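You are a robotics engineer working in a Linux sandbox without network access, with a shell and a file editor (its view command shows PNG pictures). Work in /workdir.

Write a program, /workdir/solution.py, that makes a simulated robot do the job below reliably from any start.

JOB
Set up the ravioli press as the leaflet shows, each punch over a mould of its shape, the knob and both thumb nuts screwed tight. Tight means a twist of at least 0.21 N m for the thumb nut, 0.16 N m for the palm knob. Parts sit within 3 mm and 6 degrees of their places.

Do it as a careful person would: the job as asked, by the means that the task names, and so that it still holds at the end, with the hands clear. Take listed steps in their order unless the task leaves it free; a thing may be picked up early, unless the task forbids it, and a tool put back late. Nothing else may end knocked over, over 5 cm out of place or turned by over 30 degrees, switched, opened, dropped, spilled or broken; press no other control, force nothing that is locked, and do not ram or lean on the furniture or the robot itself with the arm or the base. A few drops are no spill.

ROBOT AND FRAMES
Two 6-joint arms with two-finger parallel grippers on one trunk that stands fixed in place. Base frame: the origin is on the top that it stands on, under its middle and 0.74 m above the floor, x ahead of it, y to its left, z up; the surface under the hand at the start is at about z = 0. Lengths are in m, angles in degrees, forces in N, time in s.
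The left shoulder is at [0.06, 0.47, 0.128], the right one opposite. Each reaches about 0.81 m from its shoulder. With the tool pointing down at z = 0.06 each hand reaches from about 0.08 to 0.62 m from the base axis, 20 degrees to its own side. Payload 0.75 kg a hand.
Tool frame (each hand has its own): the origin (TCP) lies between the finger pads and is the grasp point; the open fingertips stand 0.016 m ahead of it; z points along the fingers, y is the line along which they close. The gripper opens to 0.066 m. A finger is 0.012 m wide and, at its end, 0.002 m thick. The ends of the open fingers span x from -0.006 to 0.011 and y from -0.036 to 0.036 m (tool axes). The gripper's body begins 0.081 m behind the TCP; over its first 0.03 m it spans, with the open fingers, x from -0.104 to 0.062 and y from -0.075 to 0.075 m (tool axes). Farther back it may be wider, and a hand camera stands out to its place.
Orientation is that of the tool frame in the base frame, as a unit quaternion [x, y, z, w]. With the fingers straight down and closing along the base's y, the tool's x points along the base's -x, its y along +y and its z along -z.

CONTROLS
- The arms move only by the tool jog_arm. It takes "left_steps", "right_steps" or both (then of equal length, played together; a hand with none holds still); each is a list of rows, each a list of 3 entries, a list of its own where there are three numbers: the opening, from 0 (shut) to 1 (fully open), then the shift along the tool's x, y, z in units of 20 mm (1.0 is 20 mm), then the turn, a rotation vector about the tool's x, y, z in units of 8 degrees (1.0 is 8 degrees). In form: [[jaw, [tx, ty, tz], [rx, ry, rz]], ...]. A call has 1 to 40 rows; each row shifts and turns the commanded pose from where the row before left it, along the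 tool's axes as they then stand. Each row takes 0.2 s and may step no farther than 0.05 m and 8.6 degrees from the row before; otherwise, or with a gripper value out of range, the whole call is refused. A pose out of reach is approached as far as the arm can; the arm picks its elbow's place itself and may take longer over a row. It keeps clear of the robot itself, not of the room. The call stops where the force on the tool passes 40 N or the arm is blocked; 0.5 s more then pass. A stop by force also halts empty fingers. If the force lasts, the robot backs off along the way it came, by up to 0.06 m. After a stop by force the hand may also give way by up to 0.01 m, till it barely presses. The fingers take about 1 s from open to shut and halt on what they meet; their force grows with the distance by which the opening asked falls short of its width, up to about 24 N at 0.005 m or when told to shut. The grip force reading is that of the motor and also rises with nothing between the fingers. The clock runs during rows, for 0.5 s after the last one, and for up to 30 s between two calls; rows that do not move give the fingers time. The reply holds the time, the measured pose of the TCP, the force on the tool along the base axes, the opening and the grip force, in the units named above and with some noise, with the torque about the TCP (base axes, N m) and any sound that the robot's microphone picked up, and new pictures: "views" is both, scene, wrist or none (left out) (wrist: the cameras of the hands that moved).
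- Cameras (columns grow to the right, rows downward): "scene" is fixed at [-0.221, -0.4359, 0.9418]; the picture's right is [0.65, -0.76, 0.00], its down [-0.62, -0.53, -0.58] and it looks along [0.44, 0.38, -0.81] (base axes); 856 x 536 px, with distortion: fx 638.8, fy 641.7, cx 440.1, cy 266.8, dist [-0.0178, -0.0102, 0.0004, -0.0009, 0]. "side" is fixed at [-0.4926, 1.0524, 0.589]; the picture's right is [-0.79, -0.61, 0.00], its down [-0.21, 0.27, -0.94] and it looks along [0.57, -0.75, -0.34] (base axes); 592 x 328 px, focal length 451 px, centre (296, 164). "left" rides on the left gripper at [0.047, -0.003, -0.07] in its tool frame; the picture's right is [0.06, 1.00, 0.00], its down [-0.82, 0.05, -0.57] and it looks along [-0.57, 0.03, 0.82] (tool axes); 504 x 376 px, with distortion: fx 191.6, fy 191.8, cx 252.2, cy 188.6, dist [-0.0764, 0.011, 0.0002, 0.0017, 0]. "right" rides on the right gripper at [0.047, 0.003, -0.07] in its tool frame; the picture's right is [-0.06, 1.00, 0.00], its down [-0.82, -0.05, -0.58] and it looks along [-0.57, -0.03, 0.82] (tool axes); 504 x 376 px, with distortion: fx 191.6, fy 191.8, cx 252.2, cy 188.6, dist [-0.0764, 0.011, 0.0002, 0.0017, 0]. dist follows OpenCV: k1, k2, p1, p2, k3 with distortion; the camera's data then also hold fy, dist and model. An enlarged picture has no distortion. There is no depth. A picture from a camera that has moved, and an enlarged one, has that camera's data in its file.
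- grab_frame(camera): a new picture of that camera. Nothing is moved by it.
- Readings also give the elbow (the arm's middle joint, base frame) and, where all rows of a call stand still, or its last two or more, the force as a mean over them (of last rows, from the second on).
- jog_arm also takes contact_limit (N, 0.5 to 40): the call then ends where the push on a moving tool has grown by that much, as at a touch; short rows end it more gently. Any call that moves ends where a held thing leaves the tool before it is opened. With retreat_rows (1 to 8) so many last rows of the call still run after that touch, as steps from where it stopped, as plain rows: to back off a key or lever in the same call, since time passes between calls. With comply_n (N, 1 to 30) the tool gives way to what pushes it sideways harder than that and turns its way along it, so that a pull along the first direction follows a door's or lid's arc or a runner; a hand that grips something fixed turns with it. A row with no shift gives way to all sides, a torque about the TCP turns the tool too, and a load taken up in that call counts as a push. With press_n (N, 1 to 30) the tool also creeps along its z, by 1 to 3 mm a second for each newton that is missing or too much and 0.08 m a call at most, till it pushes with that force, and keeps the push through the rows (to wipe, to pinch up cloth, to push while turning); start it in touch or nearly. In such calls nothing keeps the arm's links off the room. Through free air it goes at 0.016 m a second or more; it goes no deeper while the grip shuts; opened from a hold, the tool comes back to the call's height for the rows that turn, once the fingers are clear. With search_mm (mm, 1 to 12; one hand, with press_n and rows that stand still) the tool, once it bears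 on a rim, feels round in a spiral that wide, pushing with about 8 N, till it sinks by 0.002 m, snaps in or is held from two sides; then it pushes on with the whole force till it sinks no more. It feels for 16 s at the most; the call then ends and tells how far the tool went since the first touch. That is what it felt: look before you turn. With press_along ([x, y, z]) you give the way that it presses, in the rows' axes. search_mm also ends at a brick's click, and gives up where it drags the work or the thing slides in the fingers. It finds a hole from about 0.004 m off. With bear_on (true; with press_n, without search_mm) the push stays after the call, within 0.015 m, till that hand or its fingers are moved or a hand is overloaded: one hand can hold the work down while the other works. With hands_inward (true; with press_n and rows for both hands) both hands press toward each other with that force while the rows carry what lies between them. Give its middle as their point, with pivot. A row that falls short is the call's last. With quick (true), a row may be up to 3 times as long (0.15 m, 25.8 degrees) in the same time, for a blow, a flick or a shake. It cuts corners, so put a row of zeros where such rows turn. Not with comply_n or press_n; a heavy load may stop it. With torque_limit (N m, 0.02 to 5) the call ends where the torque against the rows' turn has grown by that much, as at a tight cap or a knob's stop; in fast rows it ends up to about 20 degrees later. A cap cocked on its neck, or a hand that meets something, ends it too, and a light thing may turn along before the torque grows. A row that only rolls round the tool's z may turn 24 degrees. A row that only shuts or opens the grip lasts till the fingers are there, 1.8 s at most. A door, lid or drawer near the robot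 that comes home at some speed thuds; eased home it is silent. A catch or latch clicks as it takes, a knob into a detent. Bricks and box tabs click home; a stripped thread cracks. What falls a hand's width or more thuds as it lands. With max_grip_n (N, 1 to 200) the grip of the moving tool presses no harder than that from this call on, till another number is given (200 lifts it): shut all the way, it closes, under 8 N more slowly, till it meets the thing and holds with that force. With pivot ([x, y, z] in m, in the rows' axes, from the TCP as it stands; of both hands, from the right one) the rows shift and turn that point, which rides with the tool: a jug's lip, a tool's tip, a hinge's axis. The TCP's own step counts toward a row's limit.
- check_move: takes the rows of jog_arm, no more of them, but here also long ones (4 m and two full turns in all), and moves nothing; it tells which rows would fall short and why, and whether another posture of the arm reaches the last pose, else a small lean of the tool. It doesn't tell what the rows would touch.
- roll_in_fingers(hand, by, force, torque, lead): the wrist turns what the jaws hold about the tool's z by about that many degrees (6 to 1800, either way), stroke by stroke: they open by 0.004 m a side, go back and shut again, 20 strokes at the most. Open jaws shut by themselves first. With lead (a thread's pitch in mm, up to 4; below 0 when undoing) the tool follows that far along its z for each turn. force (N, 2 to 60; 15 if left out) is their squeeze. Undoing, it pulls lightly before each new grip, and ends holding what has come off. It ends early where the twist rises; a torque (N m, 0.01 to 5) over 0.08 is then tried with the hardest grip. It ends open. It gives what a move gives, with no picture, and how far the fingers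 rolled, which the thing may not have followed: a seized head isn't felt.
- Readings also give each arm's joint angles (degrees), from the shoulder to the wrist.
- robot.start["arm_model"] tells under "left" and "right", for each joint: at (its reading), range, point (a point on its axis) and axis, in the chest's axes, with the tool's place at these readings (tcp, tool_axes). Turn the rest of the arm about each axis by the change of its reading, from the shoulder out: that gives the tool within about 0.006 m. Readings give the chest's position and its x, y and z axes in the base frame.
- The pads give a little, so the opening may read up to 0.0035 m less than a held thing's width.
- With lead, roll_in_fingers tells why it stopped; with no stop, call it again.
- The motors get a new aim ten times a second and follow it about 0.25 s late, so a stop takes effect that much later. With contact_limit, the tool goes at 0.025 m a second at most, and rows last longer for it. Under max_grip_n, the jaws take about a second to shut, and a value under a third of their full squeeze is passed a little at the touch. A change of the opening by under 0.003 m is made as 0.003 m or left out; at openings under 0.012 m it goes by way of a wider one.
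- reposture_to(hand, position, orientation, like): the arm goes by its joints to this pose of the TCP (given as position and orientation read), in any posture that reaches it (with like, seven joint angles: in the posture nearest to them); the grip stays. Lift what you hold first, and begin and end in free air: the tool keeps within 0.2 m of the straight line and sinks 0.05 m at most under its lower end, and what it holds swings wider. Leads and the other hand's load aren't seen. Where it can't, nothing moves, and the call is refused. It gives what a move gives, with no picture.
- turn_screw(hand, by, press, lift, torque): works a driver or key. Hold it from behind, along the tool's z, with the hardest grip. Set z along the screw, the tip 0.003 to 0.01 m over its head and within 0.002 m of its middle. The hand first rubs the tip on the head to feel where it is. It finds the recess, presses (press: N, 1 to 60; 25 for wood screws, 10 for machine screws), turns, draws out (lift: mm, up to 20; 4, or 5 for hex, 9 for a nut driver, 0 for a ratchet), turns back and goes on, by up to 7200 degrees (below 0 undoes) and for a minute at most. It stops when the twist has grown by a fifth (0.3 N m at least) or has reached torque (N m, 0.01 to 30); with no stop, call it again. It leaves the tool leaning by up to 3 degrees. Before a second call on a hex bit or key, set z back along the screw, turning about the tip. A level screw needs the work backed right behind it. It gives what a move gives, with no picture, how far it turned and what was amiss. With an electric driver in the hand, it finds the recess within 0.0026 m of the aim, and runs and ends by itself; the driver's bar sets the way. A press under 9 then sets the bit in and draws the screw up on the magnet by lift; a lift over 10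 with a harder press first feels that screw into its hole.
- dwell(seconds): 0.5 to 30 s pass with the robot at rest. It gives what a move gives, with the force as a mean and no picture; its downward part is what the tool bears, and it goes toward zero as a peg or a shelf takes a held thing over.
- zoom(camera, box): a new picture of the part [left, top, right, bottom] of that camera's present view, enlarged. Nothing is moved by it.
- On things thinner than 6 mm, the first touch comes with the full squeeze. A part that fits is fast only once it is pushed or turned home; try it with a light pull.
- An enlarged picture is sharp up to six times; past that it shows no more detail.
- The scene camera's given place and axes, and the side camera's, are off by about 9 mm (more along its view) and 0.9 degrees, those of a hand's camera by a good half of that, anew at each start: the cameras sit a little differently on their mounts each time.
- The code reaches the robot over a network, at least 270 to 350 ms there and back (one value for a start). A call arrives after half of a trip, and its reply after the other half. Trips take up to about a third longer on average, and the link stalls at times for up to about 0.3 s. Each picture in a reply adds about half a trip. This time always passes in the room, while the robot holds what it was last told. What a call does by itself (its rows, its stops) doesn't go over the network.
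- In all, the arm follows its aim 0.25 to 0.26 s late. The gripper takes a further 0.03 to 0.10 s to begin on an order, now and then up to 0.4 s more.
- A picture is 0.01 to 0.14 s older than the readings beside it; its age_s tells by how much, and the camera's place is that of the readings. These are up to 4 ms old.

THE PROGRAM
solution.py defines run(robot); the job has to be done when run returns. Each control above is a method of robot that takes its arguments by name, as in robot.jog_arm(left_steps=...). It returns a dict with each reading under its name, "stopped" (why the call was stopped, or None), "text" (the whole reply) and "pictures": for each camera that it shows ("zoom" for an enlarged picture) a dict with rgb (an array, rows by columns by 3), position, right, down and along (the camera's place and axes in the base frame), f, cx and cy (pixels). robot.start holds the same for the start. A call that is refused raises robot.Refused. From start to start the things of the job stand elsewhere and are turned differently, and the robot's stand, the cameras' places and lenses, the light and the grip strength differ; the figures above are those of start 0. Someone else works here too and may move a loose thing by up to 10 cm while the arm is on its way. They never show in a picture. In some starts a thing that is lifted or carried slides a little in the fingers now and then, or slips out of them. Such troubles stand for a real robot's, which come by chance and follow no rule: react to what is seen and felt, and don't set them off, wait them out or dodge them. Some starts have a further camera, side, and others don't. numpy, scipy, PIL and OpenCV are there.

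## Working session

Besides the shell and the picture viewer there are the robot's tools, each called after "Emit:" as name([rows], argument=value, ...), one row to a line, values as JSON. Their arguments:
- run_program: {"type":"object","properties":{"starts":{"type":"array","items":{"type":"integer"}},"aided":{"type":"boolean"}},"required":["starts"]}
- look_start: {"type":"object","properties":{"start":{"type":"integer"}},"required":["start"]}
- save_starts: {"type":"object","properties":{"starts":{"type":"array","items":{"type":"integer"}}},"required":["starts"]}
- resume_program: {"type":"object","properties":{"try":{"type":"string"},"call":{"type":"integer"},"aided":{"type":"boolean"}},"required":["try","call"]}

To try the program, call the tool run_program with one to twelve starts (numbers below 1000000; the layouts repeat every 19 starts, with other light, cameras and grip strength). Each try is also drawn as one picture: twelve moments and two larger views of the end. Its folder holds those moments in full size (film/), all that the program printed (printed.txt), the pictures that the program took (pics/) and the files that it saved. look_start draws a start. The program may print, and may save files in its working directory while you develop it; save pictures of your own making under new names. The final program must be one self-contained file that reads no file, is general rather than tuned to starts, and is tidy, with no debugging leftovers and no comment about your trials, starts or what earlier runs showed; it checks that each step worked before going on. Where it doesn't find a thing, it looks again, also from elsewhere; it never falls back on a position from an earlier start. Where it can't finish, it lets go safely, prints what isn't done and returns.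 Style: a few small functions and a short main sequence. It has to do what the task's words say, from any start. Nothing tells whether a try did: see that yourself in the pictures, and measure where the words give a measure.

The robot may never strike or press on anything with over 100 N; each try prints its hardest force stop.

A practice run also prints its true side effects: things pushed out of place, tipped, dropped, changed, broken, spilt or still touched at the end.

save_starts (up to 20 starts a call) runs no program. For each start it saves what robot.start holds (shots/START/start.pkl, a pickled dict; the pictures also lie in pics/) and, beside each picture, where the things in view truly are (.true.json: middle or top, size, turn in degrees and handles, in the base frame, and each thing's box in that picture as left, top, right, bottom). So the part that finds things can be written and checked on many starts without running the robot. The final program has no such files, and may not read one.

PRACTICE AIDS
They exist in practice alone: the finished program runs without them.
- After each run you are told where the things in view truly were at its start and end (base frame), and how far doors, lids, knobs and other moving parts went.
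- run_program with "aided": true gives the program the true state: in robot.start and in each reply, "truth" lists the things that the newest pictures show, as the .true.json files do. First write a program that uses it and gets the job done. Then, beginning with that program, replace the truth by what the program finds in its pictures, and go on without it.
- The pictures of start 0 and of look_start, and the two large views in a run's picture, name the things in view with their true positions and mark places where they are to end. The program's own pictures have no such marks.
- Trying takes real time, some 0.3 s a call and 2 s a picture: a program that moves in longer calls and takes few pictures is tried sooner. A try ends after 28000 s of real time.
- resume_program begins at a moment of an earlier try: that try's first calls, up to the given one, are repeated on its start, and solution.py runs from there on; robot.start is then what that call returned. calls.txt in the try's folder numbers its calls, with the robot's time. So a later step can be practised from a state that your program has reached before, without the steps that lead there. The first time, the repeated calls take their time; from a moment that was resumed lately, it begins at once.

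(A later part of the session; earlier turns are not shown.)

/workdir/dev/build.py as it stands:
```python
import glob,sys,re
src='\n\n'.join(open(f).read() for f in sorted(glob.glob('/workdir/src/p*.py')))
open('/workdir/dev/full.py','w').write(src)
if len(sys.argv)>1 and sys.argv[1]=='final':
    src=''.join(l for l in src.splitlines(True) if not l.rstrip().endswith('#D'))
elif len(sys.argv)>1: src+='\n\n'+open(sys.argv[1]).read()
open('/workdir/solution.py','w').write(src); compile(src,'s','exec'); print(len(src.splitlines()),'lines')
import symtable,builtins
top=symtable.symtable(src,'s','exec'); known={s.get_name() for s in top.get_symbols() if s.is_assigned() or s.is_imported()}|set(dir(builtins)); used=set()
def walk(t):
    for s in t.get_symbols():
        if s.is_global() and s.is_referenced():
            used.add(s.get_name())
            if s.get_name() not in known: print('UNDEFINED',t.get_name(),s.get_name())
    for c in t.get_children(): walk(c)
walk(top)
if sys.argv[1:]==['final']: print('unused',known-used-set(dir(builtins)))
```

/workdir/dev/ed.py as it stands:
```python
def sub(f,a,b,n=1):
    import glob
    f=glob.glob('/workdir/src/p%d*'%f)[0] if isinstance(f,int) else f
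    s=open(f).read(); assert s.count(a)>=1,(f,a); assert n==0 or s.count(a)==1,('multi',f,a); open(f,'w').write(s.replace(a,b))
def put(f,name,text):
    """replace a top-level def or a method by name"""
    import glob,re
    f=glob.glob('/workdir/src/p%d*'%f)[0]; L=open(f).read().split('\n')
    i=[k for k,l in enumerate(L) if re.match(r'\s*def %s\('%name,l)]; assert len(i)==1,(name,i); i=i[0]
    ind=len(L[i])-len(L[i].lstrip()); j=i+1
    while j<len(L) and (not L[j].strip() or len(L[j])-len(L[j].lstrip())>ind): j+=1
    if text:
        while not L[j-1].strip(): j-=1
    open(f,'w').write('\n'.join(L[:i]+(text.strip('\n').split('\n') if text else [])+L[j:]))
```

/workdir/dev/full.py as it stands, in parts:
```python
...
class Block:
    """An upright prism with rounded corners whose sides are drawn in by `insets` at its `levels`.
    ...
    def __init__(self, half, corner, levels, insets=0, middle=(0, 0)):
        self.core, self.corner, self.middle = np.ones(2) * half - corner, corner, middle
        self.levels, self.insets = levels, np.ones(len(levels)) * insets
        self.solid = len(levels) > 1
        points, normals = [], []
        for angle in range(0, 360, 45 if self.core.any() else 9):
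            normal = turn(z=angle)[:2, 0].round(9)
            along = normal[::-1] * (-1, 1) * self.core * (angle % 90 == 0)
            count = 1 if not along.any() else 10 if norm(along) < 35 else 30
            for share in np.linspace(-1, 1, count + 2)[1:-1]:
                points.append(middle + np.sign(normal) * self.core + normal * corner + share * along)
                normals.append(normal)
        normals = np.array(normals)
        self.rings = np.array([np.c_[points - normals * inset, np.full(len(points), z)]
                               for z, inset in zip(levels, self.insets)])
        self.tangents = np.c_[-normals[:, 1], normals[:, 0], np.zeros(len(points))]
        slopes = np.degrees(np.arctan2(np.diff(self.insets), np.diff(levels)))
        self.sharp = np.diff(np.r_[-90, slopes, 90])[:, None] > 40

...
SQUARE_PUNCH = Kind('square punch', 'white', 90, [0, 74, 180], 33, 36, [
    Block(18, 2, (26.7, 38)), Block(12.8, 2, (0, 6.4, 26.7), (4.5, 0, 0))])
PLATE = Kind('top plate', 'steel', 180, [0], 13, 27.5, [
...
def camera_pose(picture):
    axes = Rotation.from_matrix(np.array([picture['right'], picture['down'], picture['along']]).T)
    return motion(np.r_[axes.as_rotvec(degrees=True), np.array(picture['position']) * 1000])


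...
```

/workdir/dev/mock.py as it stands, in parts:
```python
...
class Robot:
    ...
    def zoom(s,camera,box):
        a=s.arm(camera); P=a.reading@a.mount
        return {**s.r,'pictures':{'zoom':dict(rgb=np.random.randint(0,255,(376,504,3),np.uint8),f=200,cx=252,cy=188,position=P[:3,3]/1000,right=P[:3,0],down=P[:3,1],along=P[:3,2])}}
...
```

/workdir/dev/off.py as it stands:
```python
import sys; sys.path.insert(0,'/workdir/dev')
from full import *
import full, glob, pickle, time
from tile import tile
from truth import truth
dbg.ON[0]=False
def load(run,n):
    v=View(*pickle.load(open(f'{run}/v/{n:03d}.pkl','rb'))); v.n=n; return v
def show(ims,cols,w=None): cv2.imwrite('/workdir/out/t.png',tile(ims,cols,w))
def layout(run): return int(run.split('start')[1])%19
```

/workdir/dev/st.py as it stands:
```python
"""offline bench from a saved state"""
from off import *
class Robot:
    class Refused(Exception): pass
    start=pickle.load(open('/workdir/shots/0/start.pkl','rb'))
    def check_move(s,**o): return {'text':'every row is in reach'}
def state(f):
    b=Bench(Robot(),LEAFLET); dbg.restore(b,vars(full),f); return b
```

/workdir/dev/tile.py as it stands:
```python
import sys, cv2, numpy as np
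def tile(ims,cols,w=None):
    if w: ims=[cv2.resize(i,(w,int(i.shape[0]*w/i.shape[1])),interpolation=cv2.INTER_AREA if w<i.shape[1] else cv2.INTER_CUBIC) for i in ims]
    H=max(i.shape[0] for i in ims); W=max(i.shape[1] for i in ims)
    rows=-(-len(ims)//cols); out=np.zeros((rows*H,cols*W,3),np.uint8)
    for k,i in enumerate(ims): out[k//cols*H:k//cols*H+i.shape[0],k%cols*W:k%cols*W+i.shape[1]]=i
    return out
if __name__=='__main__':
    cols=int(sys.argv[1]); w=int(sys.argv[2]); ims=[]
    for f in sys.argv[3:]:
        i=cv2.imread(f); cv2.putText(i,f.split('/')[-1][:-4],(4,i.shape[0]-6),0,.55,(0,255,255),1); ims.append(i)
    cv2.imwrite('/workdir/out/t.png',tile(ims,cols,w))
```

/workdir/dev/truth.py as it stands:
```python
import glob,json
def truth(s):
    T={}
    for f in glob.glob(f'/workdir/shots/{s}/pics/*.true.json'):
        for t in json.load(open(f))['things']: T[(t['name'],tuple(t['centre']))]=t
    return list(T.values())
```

View /workdir/out/t.png

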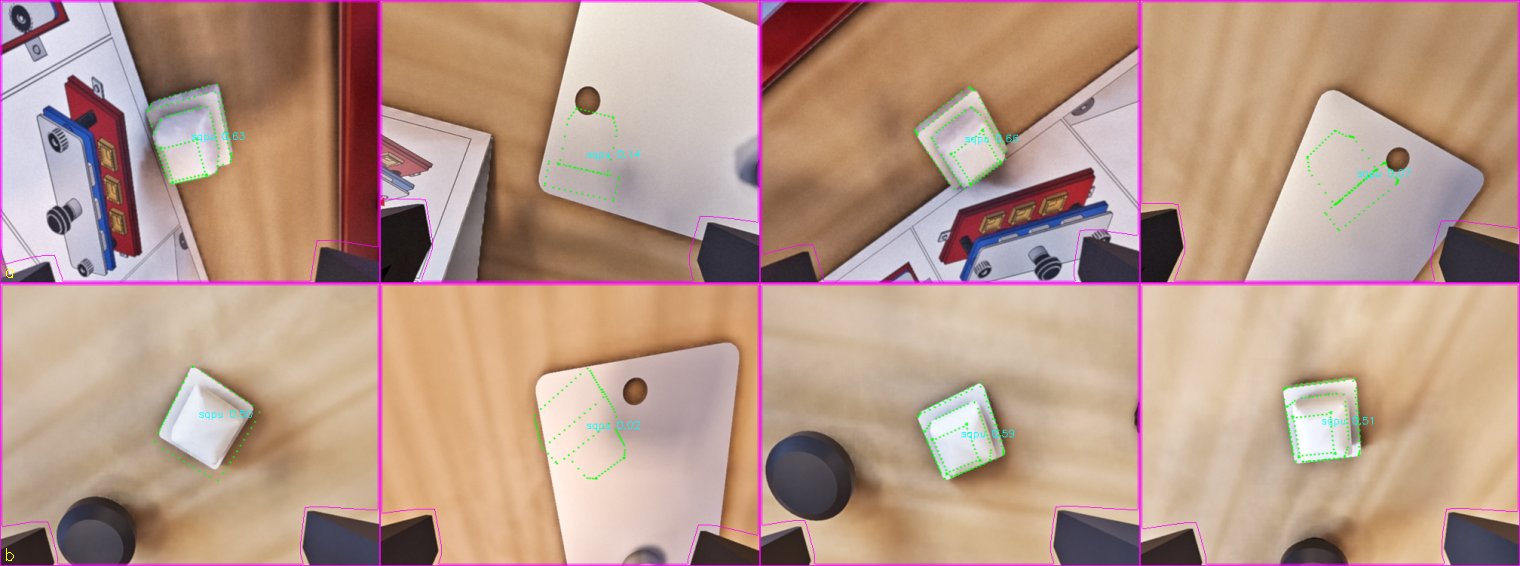

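```bash
cd /workdir && grep -H -E "(measure|down) " runs/0{27,28,29,30,31,32}*/log.txt | awk '$NF>60 && $NF<120' | cut -c1-120 | head -30; grep -H SEARCH runs/0{24,27,28,29,30,31,32}*/log.txt | grep -E "square punch [^;]*t(6|7|8|9)[0-9] 0\.[5-9].;$" | cut -c1-150 | head
```

```text
runs/027_start152/log.txt:[727 813s]   measure 0.25 130 [ 0.42 -1.04 -0.17] 71.37
runs/027_start152/log.txt:[866 946s]   measure 0.55 157 [-26.89   3.51   0.14] 70.93
runs/027_start152/log.txt:[982 1063s]   measure 0.65 189 [ 0.32  0.8  -0.89] 71.10
runs/027_start155/log.txt:[1186 1284s]   measure 0.65 210 [ 0.27 -0.77 -0.12] 72.52
runs/027_start155/log.txt:[1215 1313s]   measure 0.80 211 [ 0.26 -0.52 -0.25] 74.14
runs/027_start155/log.txt:[1357 1486s]   measure 0.57 238 [1.34 1.05 0.26] 72.25
runs/027_start155/log.txt:[1537 1718s]   measure 0.60 265 [ 1.03  0.78 -0.52] 72.89
runs/027_start155/log.txt:[1568 1751s]   measure 0.78 266 [ 1.17  1.51 -0.49] 74.42
runs/027_start155/log.txt:[2078 2337s]   measure 0.24 388 [-0.61 -2.51  0.34] 76.46
runs/027_start155/log.txt:[2200 2496s]   measure 0.33 418 [  0.7  -12.42  -0.31] 72.39
runs/027_start155/log.txt:[2773 3114s]   measure 0.39 580 [0.58 1.79 0.54] 75.06
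runs/027_start155/log.txt:[2948 3292s]   measure 0.52 619 [ 0.97 -1.8  -0.85] 71.07
runs/027_start155/log.txt:[2975 3321s]   measure 0.79 620 [-2.46  7.7   0.27] 73.21
runs/032_start190/log.txt:[857 995s]   measure 0.40 181 [ 2.32 -0.58 -0.  ] 90.00
runs/032_start190/log.txt:[986 1138s]   measure 0.45 216 [ 0.34 -1.6  -0.  ] 86.47
runs/032_start190/log.txt:[1367 1578s]   measure 0.79 282 [0.33 1.25 0.61] 72.55
runs/032_start190/log.txt:[1401 1616s]   down 283 0.81 [-1.39 -1.51 -0.49] 72.57
runs/032_start190/log.txt:[1405 1621s]   measure 0.47 284 [-0.72 -0.39  0.12] 75.31
runs/032_start190/log.txt:[1647 1898s]   down 317 0.90 [-0.6   0.28  0.9 ] 72.14
runs/032_start190/log.txt:[1652 1907s]   measure 0.45 318 [-1.87 -3.41 -0.99] 73.54grep: runs/028*/log.txt: No such file or directory
grep: runs/029*/log.txt: No such file or directory
grep: runs/028*/log.txt: No such file or directory
grep: runs/029*/log.txt: No such file or directory
```

```bash
cd /workdir && grep -H -E "(measure|down) " runs/032*/log.txt | awk '$NF>60' | cut -c10-120 | tail -22; cd dev; cat > /tmp/z.py <<'E'
from off import *
ims=[]
for r,n in [('032_start193',176),('032_start193',314),('032_start190',549)]:
    v=load('/workdir/runs/'+r,n); im=v.rgb[:,:,::-1]; im=np.clip((im-120)*2,0,255).astype(np.uint8)
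    ims.append(cv2.resize(im[90:280,170:360],None,fx=2.5,fy=2.5,interpolation=cv2.INTER_CUBIC))
show(ims,3)
E
cp /tmp/z.py z.py; python z.py
```

```text
start190/log.txt:[857 995s]   measure 0.40 181 [ 2.32 -0.58 -0.  ] 90.00
start190/log.txt:[986 1138s]   measure 0.45 216 [ 0.34 -1.6  -0.  ] 86.47
start190/log.txt:[1367 1578s]   measure 0.79 282 [0.33 1.25 0.61] 72.55
start190/log.txt:[1401 1616s]   down 283 0.81 [-1.39 -1.51 -0.49] 72.57
start190/log.txt:[1405 1621s]   measure 0.47 284 [-0.72 -0.39  0.12] 75.31
start190/log.txt:[1587 1828s]   measure 0.76 314 [0.12 0.52 1.5 ] 179.81
start190/log.txt:[1619 1865s]   down 315 0.63 [-0.09 -0.69  1.42] 178.94
start190/log.txt:[1622 1870s]   measure 0.55 316 [-1.35  1.36 -1.09] 179.32
start190/log.txt:[1647 1898s]   down 317 0.90 [-0.6   0.28  0.9 ] 72.14
start190/log.txt:[1652 1907s]   measure 0.45 318 [-1.87 -3.41 -0.99] 73.54
start193/log.txt:[2020 2327s]   measure 0.39 420 [-0.28  0.81 -0.53] 179.18
start193/log.txt:[2046 2353s]   down 421 0.50 [ 0.52 -2.65  0.43] 178.13
```

View /workdir/out/t.png

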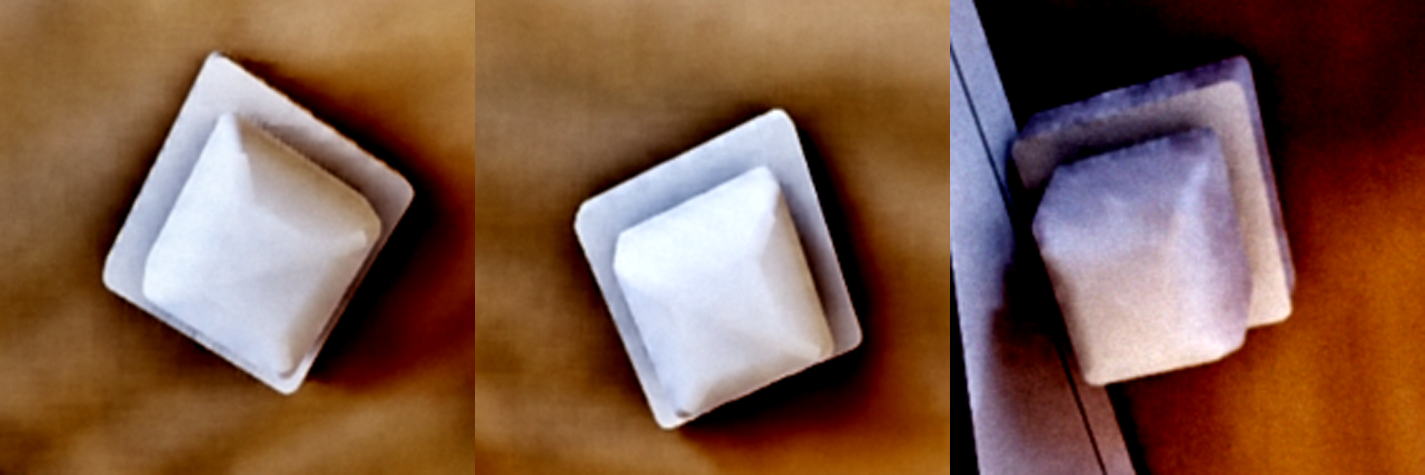

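```bash
cd /workdir && cat > /tmp/e.py <<'E'
import sys; sys.path.insert(0,'/workdir/dev')
from ed import *
sub(1,"points.append(middle + np.sign(normal) * self.core + normal * corner + share * along)","points.append(np.sign(normal) * self.core + normal * corner + share * along)")
sub(1,"""        normals = np.array(normals)
        self.rings = np.array([np.c_[points - normals * inset, np.full(len(points), z)]""","""        points, normals = np.array(points), np.array(normals)
        self.rings = np.array([np.c_[middle + points * (1 - inset / np.array(half)), np.full(len(points), z)]""")
sub(2,"Block(12.8, 2, (0, 6.4, 26.7), (4.5, 0, 0))","Block(12.8, 2, (0, 2, 5, 9, 26.7), (8, 4, 1.4, 0, 0))")
E
python /tmp/e.py && python dev/build.py && cd dev && python t2.py 032_start190 549 582 && cp ../out/t.png ../out/a.png && python t2.py 032_start193 176 314 383 && cp ../out/t.png ../out/b.png && cd .. && python dev/tile.py 1 1520 out/a.png out/b.png
```

```text
1374 lines
tart190 549 square punch [518. -41.  19.] t180 0.58 | t179 0.49 -> [518. -40.  20.] t179 0.68 0s
tart190 582 square punch [511. -48.  19.] t1 0.62 | t1 0.52 -> [518. -41.  21.] t179 0.74 0s
tart193 176 square punch [ 115. -130.   19.] t1 0.56 | t3 0.50 -> [ 119. -122.   20.] t178 0.68 0s
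tart193 314 square punch [ 107. -136.   19.] t2 0.60 | t179 0.48 -> [ 111. -127.   21.] t179 0.73 0s
tart193 383 square punch [ 111. -124.   19.] t74 0.35 | t180 0.45 -> [ 110. -124.   20.] t179 0.63 0s
```

View /workdir/out/t.png

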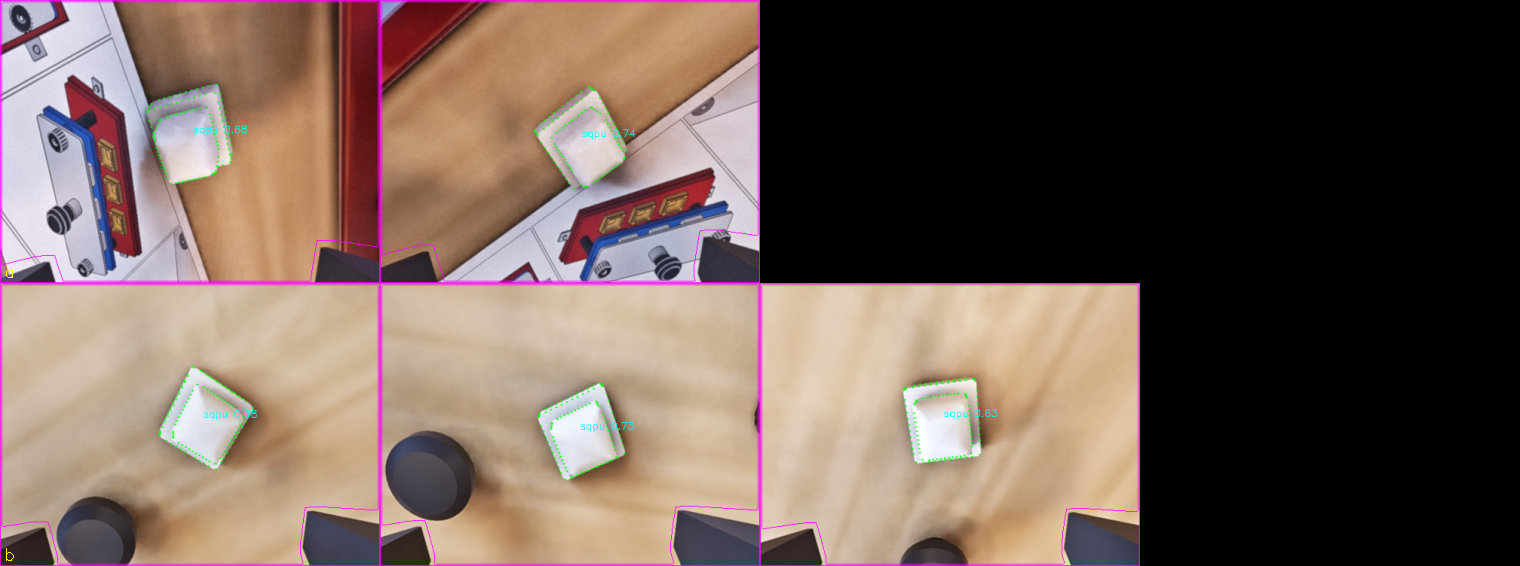

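```bash
cd /workdir/dev && (python mock.py /workdir/runs/023_start114/s/62.pkl & python mock.py /workdir/runs/023_start118/s/63.pkl; wait) 2>&1 | tail -30; cd .. && python dev/build.py final && grep -n dbg solution.py
```

```text
[124 3s] relay [150.  70.  10.] 0.00 0.91 right 8.00
[209 6s] relay [240.  50.  10.] 0.00 0.22 right 4.00
[352 9s] ahead square punch [497.46  44.93  19.08] 3.62 2.90
[352 30s] ahead round punch [438.63 -60.27  20.52] 26.36 23.99
[352 33s] ahead thumb nut [261.24 141.87   7.77] 10.00 9.83
[352 34s] ahead knob [473.35 145.3   18.39] 1.73 0.09
[476 49s] relay [230.   0.  19.] 0.00 26.36 right 60.00
[601 52s] relay [230.   0.  19.] 0.00 8.78 right 0.00
[761 59s] relay [230.   0.   8.] 0.00 10.36 right 0.00
The press is set up.
calls 888 clock 1293.8999999999962
[295 6s] ahead round punch [ 475.23 -180.55   18.97] 0.54 0.54
[295 7s] ahead square punch [491.72 -71.56  19.12] 1.40 0.79
[295 33s] ahead round punch [ 426.81 -181.63   20.5 ] 36.47 34.93
[295 35s] ahead thumb nut [487.41  60.31   7.95] 17.65 10.37
[295 36s] relay [230.   0.   8.] 0.00 10.37 left 8.00 thumb nut [487.41  60.31   7.95] 0.63
[318 39s] ahead thumb nut [ 264.33 -157.69    7.85] 9.68 9.68
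[456 54s] relay [170. -70.  19.] 0.00 23.64 right 50.00
The press is set up.
calls 821 clock 1236.0999999999963
1342 lines
unused {'run'}
```

Emit:
run_program(starts=[210,213,216,219])

```text
start 210: the program ran to its end; ended at 2778 s after 1411 calls; force stops 1, the hardest at 40 N; side effects: none; picture: runs/033_start210/film.png
truly, at the start (base frame, m): round mould middle [0.426, -0.066, 0.01], turned -18.0 degrees; round punch middle [0.516, -0.32, 0.019], turned 166.0 degrees; round mould middle [0.357, -0.162, 0.01], turned -72.0 degrees; round punch middle [0.404, -0.333, 0.016], turned -63.0 degrees; round mould middle [0.188, 0.004, 0.01], turned -148.0 degrees; round punch middle [0.276, -0.028, 0.019], turned 101.0 degrees; square mould middle [0.274, -0.129, 0.01], turned -104.0 degrees; square punch middle [0.289, 0.053, 0.019], turned -151.0 degrees; square mould middle [0.567, -0.17, 0.01], turned 27.0 degrees; square punch middle [0.131, -0.079, 0.019], turned 18.0 degrees; square mould middle [0.124, -0.216, 0.01], turned -168.0 degrees; square punch middle [0.304, -0.242, 0.019], turned 162.0 degrees; punch carrier middle [0.308, 0.425, 0.011], turned 95.0 degrees; top plate middle [0.554, 0.499, 0.019], turned -38.0 degrees; coil spring middle [0.143, 0.24, 0.025], turned -32.0 degrees; coil spring middle [0.485, 0.143, 0.025], turned 134.0 degrees
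truly, at the end (base frame, m): round mould middle [0.411, 0.038, 0.022], turned -63.0 degrees; round punch middle [0.411, 0.1, 0.075], turned -43.0 degrees; round mould middle [0.41, 0.162, 0.022], turned -8.0 degrees; round punch middle [0.41, 0.163, 0.075], turned 159.0 degrees; round mould middle [0.412, 0.1, 0.022], turned -119.0 degrees; round punch middle [0.411, 0.039, 0.075], turned 89.0 degrees; square mould middle [0.349, 0.038, 0.022], turned -90.0 degrees; square punch middle [0.349, 0.163, 0.075], turned 0.0 degrees; square mould middle [0.349, 0.1, 0.022], turned 90.0 degrees; square punch middle [0.348, 0.1, 0.075], turned -90.0 degrees; square mould middle [0.349, 0.163, 0.022], turned 90.0 degrees; square punch middle [0.349, 0.039, 0.075], turned -90.0 degrees; punch carrier middle [0.38, 0.1, 0.083], turned -90.0 degrees; top plate middle [0.38, 0.1, 0.113], turned -90.0 degrees; coil spring middle [0.38, 0.213, 0.047], turned 0.0 degrees; coil spring middle [0.38, -0.014, 0.047], turned 120.0 degrees
round mould: stopped in row 4 (right hand): the force on the tool passed its limit at 40 N (the readings are from after the stop); the commanded pose is now the measured one
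square punch: stopped in row 7 (left hand): the held thing left the tool; the commanded pose is now the measured one
The press is set up.

start 213: the program ran to its end; ended at 2275 s after 1220 calls; force stops 0; side effects: none; picture: runs/033_start213/film.png
truly, at the start (base frame, m): round mould middle [0.489, -0.054, 0.01], turned -50.0 degrees; round punch middle [0.358, -0.208, 0.019], turned 108.0 degrees; round mould middle [0.245, -0.262, 0.01], turned 16.0 degrees; round punch middle [0.293, -0.184, 0.019], turned -85.0 degrees; round mould middle [0.19, -0.126, 0.01], turned 179.0 degrees; round punch middle [0.435, -0.054, 0.016], turned 84.0 degrees; square mould middle [0.247, 0.036, 0.01], turned 8.0 degrees; square punch middle [0.495, 0.05, 0.019], turned -5.0 degrees; square mould middle [0.169, -0.024, 0.01], turned 99.0 degrees; square punch middle [0.414, -0.205, 0.021], turned -90.0 degrees; square mould middle [0.163, -0.359, 0.01], turned 143.0 degrees; square punch middle [0.601, -0.299, 0.019], turned 107.0 degrees; punch carrier middle [0.232, 0.343, 0.011], turned 62.0 degrees; top plate middle [0.574, 0.422, 0.019], turned 167.0 degrees; coil spring middle [0.226, -0.057, 0.025], turned 26.0 degrees; coil spring middle [0.434, 0.303, 0.025], turned 81.0 degrees
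truly, at the end (base frame, m): round mould middle [0.41, 0.162, 0.022], turned 68.0 degrees; round punch middle [0.411, 0.038, 0.075], turned 124.0 degrees; round mould middle [0.411, 0.038, 0.022], turned -135.0 degrees; round punch middle [0.411, 0.1, 0.075], turned -54.0 degrees; round mould middle [0.411, 0.1, 0.022], turned -152.0 degrees; round punch middle [0.411, 0.162, 0.075], turned 159.0 degrees; square mould middle [0.349, 0.1, 0.022], turned 0.0 degrees; square punch middle [0.349, 0.163, 0.075], turned -180.0 degrees; square mould middle [0.349, 0.162, 0.022], turned 90.0 degrees; square punch middle [0.348, 0.101, 0.075], turned 0.0 degrees; square mould middle [0.349, 0.037, 0.022], turned -90.0 degrees; square punch middle [0.349, 0.038, 0.075], turned 89.0 degrees; punch carrier middle [0.38, 0.1, 0.083], turned -90.0 degrees; top plate middle [0.38, 0.101, 0.113], turned 90.0 degrees; coil spring middle [0.38, 0.213, 0.047], turned 60.0 degrees; coil spring middle [0.38, -0.012, 0.047], turned 48.0 degrees
round mould: stopped in row 6 (left hand): the held thing left the tool; the commanded pose is now the measured one
The press is set up.

start 216: the program ran to its end; ended at 2786 s after 1511 calls; force stops 0; side effects: none; picture: runs/033_start216/film.png
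truly, at the start (base frame, m): round mould middle [0.144, -0.004, 0.01], turned -108.0 degrees; round punch middle [0.63, -0.394, 0.019], turned -117.0 degrees; round mould middle [0.319, -0.21, 0.01], turned -20.0 degrees; round punch middle [0.18, -0.407, 0.019], turned -13.0 degrees; round mould middle [0.616, -0.258, 0.01], turned 162.0 degrees; round punch middle [0.183, -0.086, 0.019], turned 72.0 degrees; square mould middle [0.094, -0.217, 0.01], turned 46.0 degrees; square punch middle [0.545, -0.245, 0.019], turned 7.0 degrees; square mould middle [0.238, -0.206, 0.01], turned -97.0 degrees; square punch middle [0.292, -0.003, 0.019], turned 67.0 degrees; square mould middle [0.193, -0.306, 0.01], turned 24.0 degrees; square punch middle [0.357, -0.386, 0.019], turned -135.0 degrees; punch carrier middle [0.356, 0.326, 0.011], turned -82.0 degrees; top plate middle [0.511, 0.381, 0.019], turned 95.0 degrees; coil spring middle [0.197, 0.063, 0.025], turned -86.0 degrees; coil spring middle [0.149, 0.291, 0.025], turned 47.0 degrees
truly, at the end (base frame, m): round mould middle [0.411, 0.062, 0.022], turned -51.0 degrees; round punch middle [0.411, 0.0, 0.075], turned -104.0 degrees; round mould middle [0.411, -0.063, 0.022], turned -67.0 degrees; round punch middle [0.411, -0.062, 0.075], turned 90.0 degrees; round mould middle [0.411, 0.0, 0.022], turned 57.0 degrees; round punch middle [0.411, 0.062, 0.075], turned 117.0 degrees; square mould middle [0.349, 0.0, 0.022], turned -1.0 degrees; square punch middle [0.35, 0.063, 0.075], turned 90.0 degrees; square mould middle [0.349, -0.062, 0.022], turned -89.0 degrees; square punch middle [0.349, -0.062, 0.075], turned -91.0 degrees; square mould middle [0.349, 0.062, 0.022], turned 90.0 degrees;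 square punch middle [0.349, 0.001, 0.075], turned 180.0 degrees; punch carrier middle [0.38, 0.0, 0.083], turned -90.0 degrees; top plate middle [0.38, 0.0, 0.113], turned 90.0 degrees; coil spring middle [0.38, 0.113, 0.047], turned -70.0 degrees; coil spring middle [0.381, -0.114, 0.047], turned -10.0 degrees
round mould: stopped in row 6 (right hand): the held thing left the tool; the commanded pose is now the measured one
round mould: it was not where it had been
round mould: stopped in row 7 (right hand): the held thing left the tool; the commanded pose is now the measured one
top plate: stopped in row 8 (left hand): the held thing left the tool; the commanded pose is now the measured one
The press is set up.

start 219: the program ran to its end; ended at 2691 s after 1396 calls; force stops 1, the hardest at 40 N; side effects: none; picture: runs/033_start219/film.png
truly, at the start (base frame, m): round mould middle [0.589, -0.166, 0.01], turned 102.0 degrees; round punch middle [0.338, -0.166, 0.019], turned 96.0 degrees; round mould middle [0.251, -0.163, 0.01], turned 14.0 degrees; round punch middle [0.471, -0.055, 0.019], turned -9.0 degrees; round mould middle [0.268, -0.241, 0.01], turned 114.0 degrees; round punch middle [0.148, -0.19, 0.019], turned 46.0 degrees; square mould middle [0.142, -0.116, 0.01], turned -173.0 degrees; square punch middle [0.566, -0.295, 0.019], turned -115.0 degrees; square mould middle [0.259, 0.124, 0.01], turned 132.0 degrees; square punch middle [0.193, -0.006, 0.019], turned -175.0 degrees; square mould middle [0.052, -0.246, 0.01], turned 25.0 degrees; square punch middle [0.472, -0.373, 0.019], turned 116.0 degrees; punch carrier middle [0.263, 0.501, 0.011], turned -97.0 degrees; top plate middle [0.455, 0.436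, 0.019], turned -94.0 degrees; coil spring middle [0.412, -0.046, 0.025], turned 161.0 degrees; coil spring middle [0.273, -0.039, 0.025], turned 175.0 degrees
truly, at the end (base frame, m): round mould middle [0.411, 0.099, 0.022], turned -122.0 degrees; round punch middle [0.411, 0.038, 0.075], turned 81.0 degrees; round mould middle [0.411, 0.038, 0.022], turned -167.0 degrees; round punch middle [0.41, 0.162, 0.075], turned 10.0 degrees; round mould middle [0.411, 0.162, 0.022], turned -141.0 degrees; round punch middle [0.41, 0.1, 0.075], turned 37.0 degrees; square mould middle [0.349, 0.1, 0.022], turned 180.0 degrees; square punch middle [0.349, 0.1, 0.075], turned 0.0 degrees; square mould middle [0.349, 0.161, 0.022], turned 90.0 degrees; square punch middle [0.349, 0.162, 0.075], turned -91.0 degrees; square mould middle [0.349, 0.038, 0.022], turned 0.0 degrees; square punch middle [0.349, 0.038, 0.075], turned -90.0 degrees; punch carrier middle [0.38, 0.1, 0.083], turned -90.0 degrees; top plate middle [0.38, 0.1, 0.113], turned -90.0 degrees; coil spring middle [0.379, 0.213, 0.047], turned 167.0 degrees; coil spring middle [0.38, -0.014, 0.047], turned -175.0 degrees
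square mould: it was not where it had been
square punch: stopped in row 4 (right hand): the force on the tool passed its limit at 40 N (the readings are from after the stop); the commanded pose is now the measured one
The press is set up.
```

```bash
cd /workdir && cp solution.py final_v1.py; ls runs/033_start210 runs/033_start210/film; ls runs/033_start210/pics | tail -3; head -c 600 runs/033_start210/calls.txt; grep -n -i -E "force|limit" runs/033_start21[09]/calls.txt | cut -c1-250 | head
```

```text
runs/033_start210:
calls.txt
film
film.png
pics
printed.txt
solution.py

runs/033_start210/film:
00_0s.png
01_72s.png
02_130s.png
03_273s.png
04_434s.png
05_737s.png
06_907s.png
07_1242s.png
08_1534s.png
09_2105s.png
10_2462s.png
11_2778s.png
983_zoom.png
986_zoom.json
986_zoom.png
1 0.2 s check_move
2 5.4 s jog_arm
3 5.7 s check_move
4 9.4 s jog_arm
5 9.8 s zoom
6 10.8 s check_move
7 13.4 s jog_arm
8 13.8 s zoom
9 14.6 s check_move
10 19.3 s jog_arm
11 19.6 s zoom
12 20.5 s check_move
13 23.8 s jog_arm
14 24.2 s zoom
15 25.0 s check_move
16 30.7 s jog_arm
17 31.1 s zoom
18 32.0 s check_move
19 35.3 s jog_arm
20 35.7 s zoom
21 36.5 s check_move
22 39.8 s jog_arm
23 40.2 s zoom
24 41.0 s check_move
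25 44.4 s jog_arm
26 44.8 s check_move
27 50.1 s jog_arm
28 50.5 s zoom
29 51.6 s check_move
30 53.9 s jog_arm
31 54.3 s zoom
32 55.2 s check_move
33 60.1 s jog_arm
34 60.4 s z
```

View /workdir/runs/033_start210/film.png

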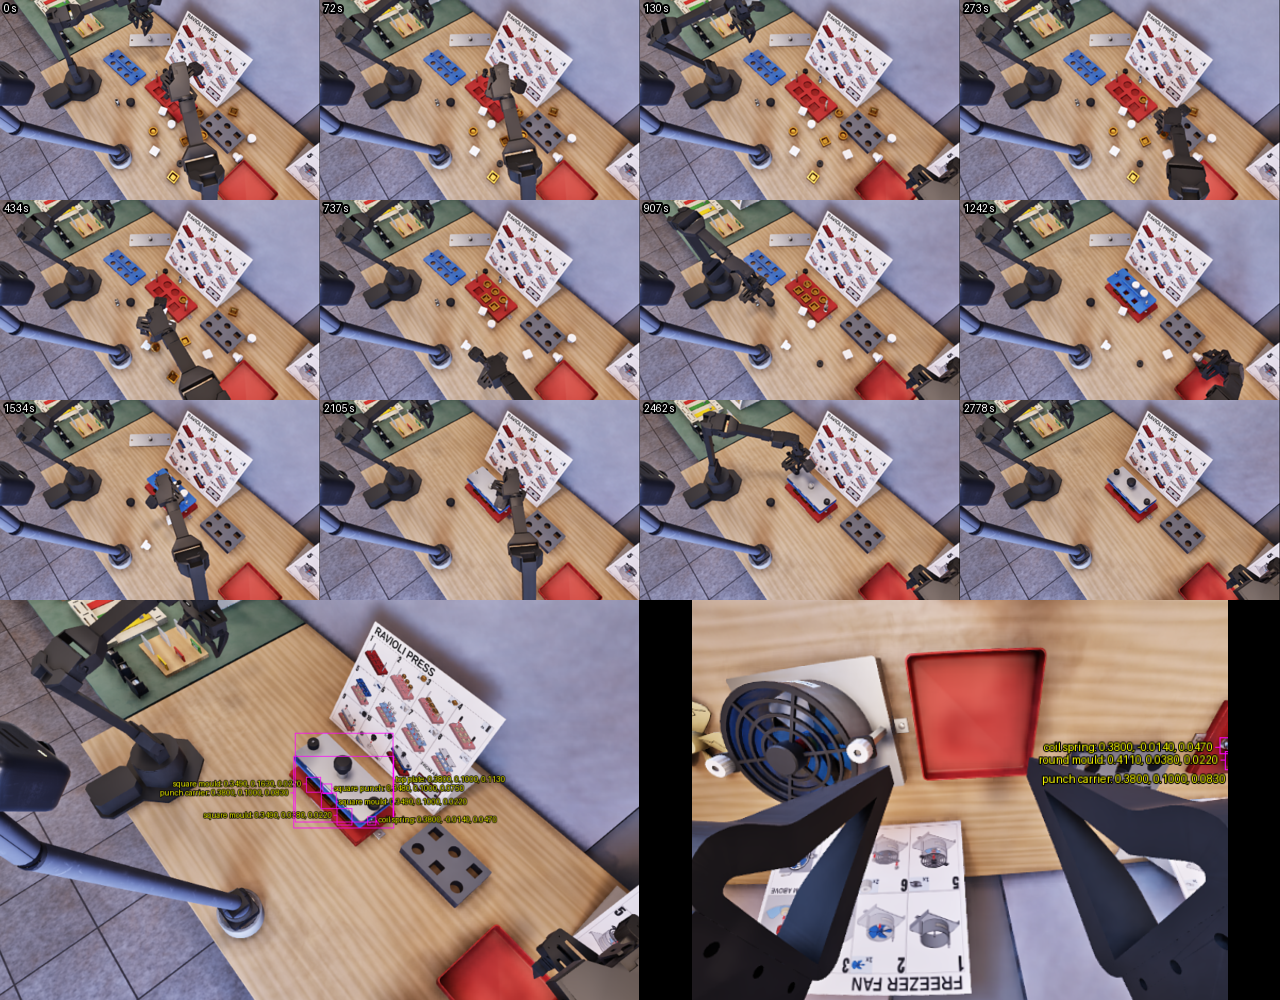

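```bash
cd /workdir && cat > dev/seq.py <<'E'
import sys,re
L=[l.split() for l in open(sys.argv[1]+'/calls.txt')]
s=''.join(l[3][0] for l in L)
for m in re.finditer(r'((c+j+)+z){14,}',s): print(m.start()+1,m.end(),s[max(0,m.start()-40):m.start()],'|',s[m.start():m.start()+12], [i+1 for i in range(max(0,m.start()-45),m.start()+10) if s[i]=='z'])
E
python dev/seq.py runs/033_start210; python dev/seq.py runs/033_start219; ls runs/033_start210/pics | grep png | sort -n | sed -n 35,60p | tr '\n' ' '
```

```text
1 120  | cjcjzcjzcjzc [5, 8]
174 267 cccccjzzjjjjjjjjzcccccccjzjjjjjjjjjcjzjj | cjjjjjjjjjcj [140, 141, 150, 159, 171]
773 857 jjjjjjccjzzjjjjjjjjjjjjjzccccjzjjjjjjjjj | ccjjjjcjzcjz [730, 742, 743, 757, 763, 781]
1 108  | cjcjzcjzcjzc [5, 8]
313 401 jjjjjjzcccjcjzjjjjjjjjjjcccjzzjjjjjjjjjz | cjcjzcjzcjzc [268, 269, 279, 286, 301, 302, 312, 317, 320]
828 938 jjjjjjjjjjzcccccjzjjjjjjjjccjzzjjjjjjjjj | cccccjjjjjjj [783, 784, 798, 805, 817, 818]
128_zoom.png 132_zoom.png 135_zoom.png 139_zoom.png 142_zoom.png 146_zoom.png 168_zoom.png 169_zoom.png 180_zoom.png 189_zoom.png 203_zoom.png 222_zoom.png 225_zoom.png 229_zoom.png 233_zoom.png 239_zoom.png 243_zoom.png 247_zoom.png 250_zoom.png 253_zoom.png 257_zoom.png 260_zoom.png 263_zoom.png 268_zoom.png 273_zoom.png 277_zoom.png 
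```

```bash
cd /workdir && cat > dev/pz.py <<'E'
"""python dev/pz.py run call... : tile the pictures of these calls"""
import sys,glob,os,json
R=sys.argv[1]; L=[l.split() for l in open(R+'/calls.txt')]; Z=[int(l[0]) for l in L if l[3]=='zoom']
P=sorted(glob.glob(R+'/pics/*zoom.png'),key=lambda f:int(f.split('/')[-1].split('_')[0])); print(len(Z),len(P))
F=[P[Z.index(int(c))] for c in sys.argv[2:]]
for c,f in zip(sys.argv[2:],F): j=json.load(open(f[:-3]+'json')); print(c,f,{k:v for k,v in j.items() if k in('position','along')})
os.system('python /workdir/dev/tile.py 3 480 '+' '.join(F))
E
sed -n 168,200p runs/033_start210/calls.txt | tr '\n' ';'; echo; sed -n 815,850p runs/033_start219/calls.txt | tr '\n' ';'; python dev/pz.py runs/033_start210 159 171 && cp out/t.png out/a.png; python dev/pz.py runs/033_start219 805 817 818 && cp out/t.png out/b.png; python dev/tile.py 1 1440 out/a.png out/b.png
```

```text
168 273.3 s jog_arm;169 273.7 s check_move;170 279.4 s jog_arm;171 279.7 s zoom;172 281.9 s jog_arm;173 283.6 s jog_arm;174 284.0 s check_move;175 287.5 s jog_arm;176 289.4 s jog_arm;177 291.3 s jog_arm;178 293.2 s jog_arm;179 295.1 s jog_arm;180 296.1 s jog_arm;181 297.6 s jog_arm;182 299.9 s jog_arm;183 302.2 s jog_arm;184 302.6 s check_move;185 309.5 s jog_arm;186 309.9 s check_move;187 314.9 s jog_arm;188 315.3 s zoom;189 316.0 s check_move;190 321.1 s jog_arm;191 321.5 s zoom;192 322.1 s check_move;193 325.9 s jog_arm;194 326.2 s zoom;195 326.9 s check_move;196 327.3 s check_move;197 331.8 s jog_arm;198 332.2 s zoom;199 332.9 s check_move;200 339.6 s jog_arm;
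815 1423.9 s check_move;816 1430.7 s jog_arm;817 1431.1 s zoom;818 1431.7 s zoom;819 1434.0 s jog_arm;820 1435.9 s jog_arm;821 1437.8 s jog_arm;822 1439.6 s jog_arm;823 1441.5 s jog_arm;824 1443.4 s jog_arm;825 1445.2 s jog_arm;826 1447.1 s jog_arm;827 1448.6 s jog_arm;828 1449.0 s check_move;829 1449.4 s check_move;830 1449.8 s check_move;831 1450.2 s check_move;832 1450.5 s check_move;833 1456.2 s jog_arm;834 1458.1 s jog_arm;835 1459.9 s jog_arm;836 1461.8 s jog_arm;837 1463.7 s jog_arm;838 1465.6 s jog_arm;839 1467.4 s jog_arm;840 1469.3 s jog_arm;841 1471.1 s jog_arm;842 1473.0 s jog_arm;843 1474.8 s jog_arm;844 1476.2 s jog_arm;845 1477.6 s jog_arm;846 1479.9 s jog_arm;847 1482.2 s jog_arm;848 1482.5 s check_move;849 1488.8 s jog_arm;850 1489.2 s check_move;192 192
159 runs/033_start210/pics/189_zoom.png {'position': [0.3143, -0.1608, 0.1367], 'along': [0.5242, -0.0499, -0.8501]}
171 runs/033_start210/pics/203_zoom.png {'position': [0.1469, -0.1203, 0.1304], 'along': [0.0532, 0.585, -0.8093]}
190 190
805 runs/033_start219/pics/868_zoom.png {'position': [0.5317, -0.369, 0.1185], 'along': [0.4116, 0.8055, -0.4263]}
817 runs/033_start219/pics/880_zoom.png {'position': [0.3487, 0.0164, 0.1977], 'along': [0.0282, 0.8953, -0.4446]}
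818 runs/033_start219/pics/881_zoom.png {'position': [0.3487, 0.0164, 0.1977], 'along': [0.0282, 0.8953, -0.4446]}
```

View /workdir/out/t.png

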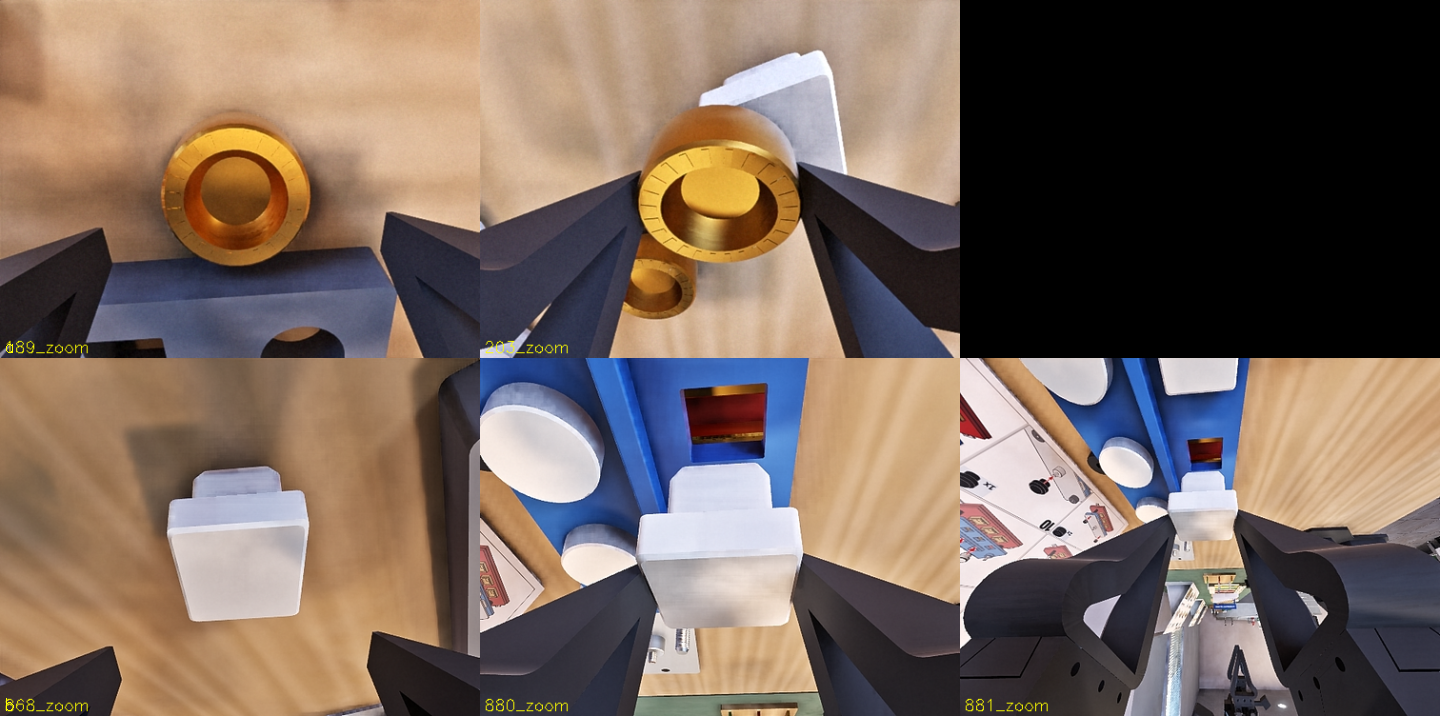

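```bash
cd /workdir && cat dev/truth.py; ls dev; python dev/build.py
```

```text
import glob,json
def truth(s):
    T={}
    for f in glob.glob(f'/workdir/shots/{s}/pics/*.true.json'):
        for t in json.load(open(f))['things']: T[(t['name'],tuple(t['centre']))]=t
    return list(T.values())
__pycache__
build.py
cal2.py
col.py
dbg.py
dims.py
drop.py
e2.py
ed.py
eoff.py
ev.sh
exp1.py
exp2.py
fing.py
fr.py
fr2.py
fr3.py
fr4.py
full.py
geo1.py
geo2.py
geo3.py
geo4.py
geo5.py
geo6.py
geo7.py
geo8.py
lib.py
mock.py
montage.py
off.py
pop.py
pz.py
rawp.py
rec.py
rec2.py
rec3.py
resume.txt
seq.py
sm.py
st.py
states.txt
t1.py
t2.py
t3.py
t4.py
tile.py
top.py
truth.py
vis.py
x.py
z.py
1374 lines
```

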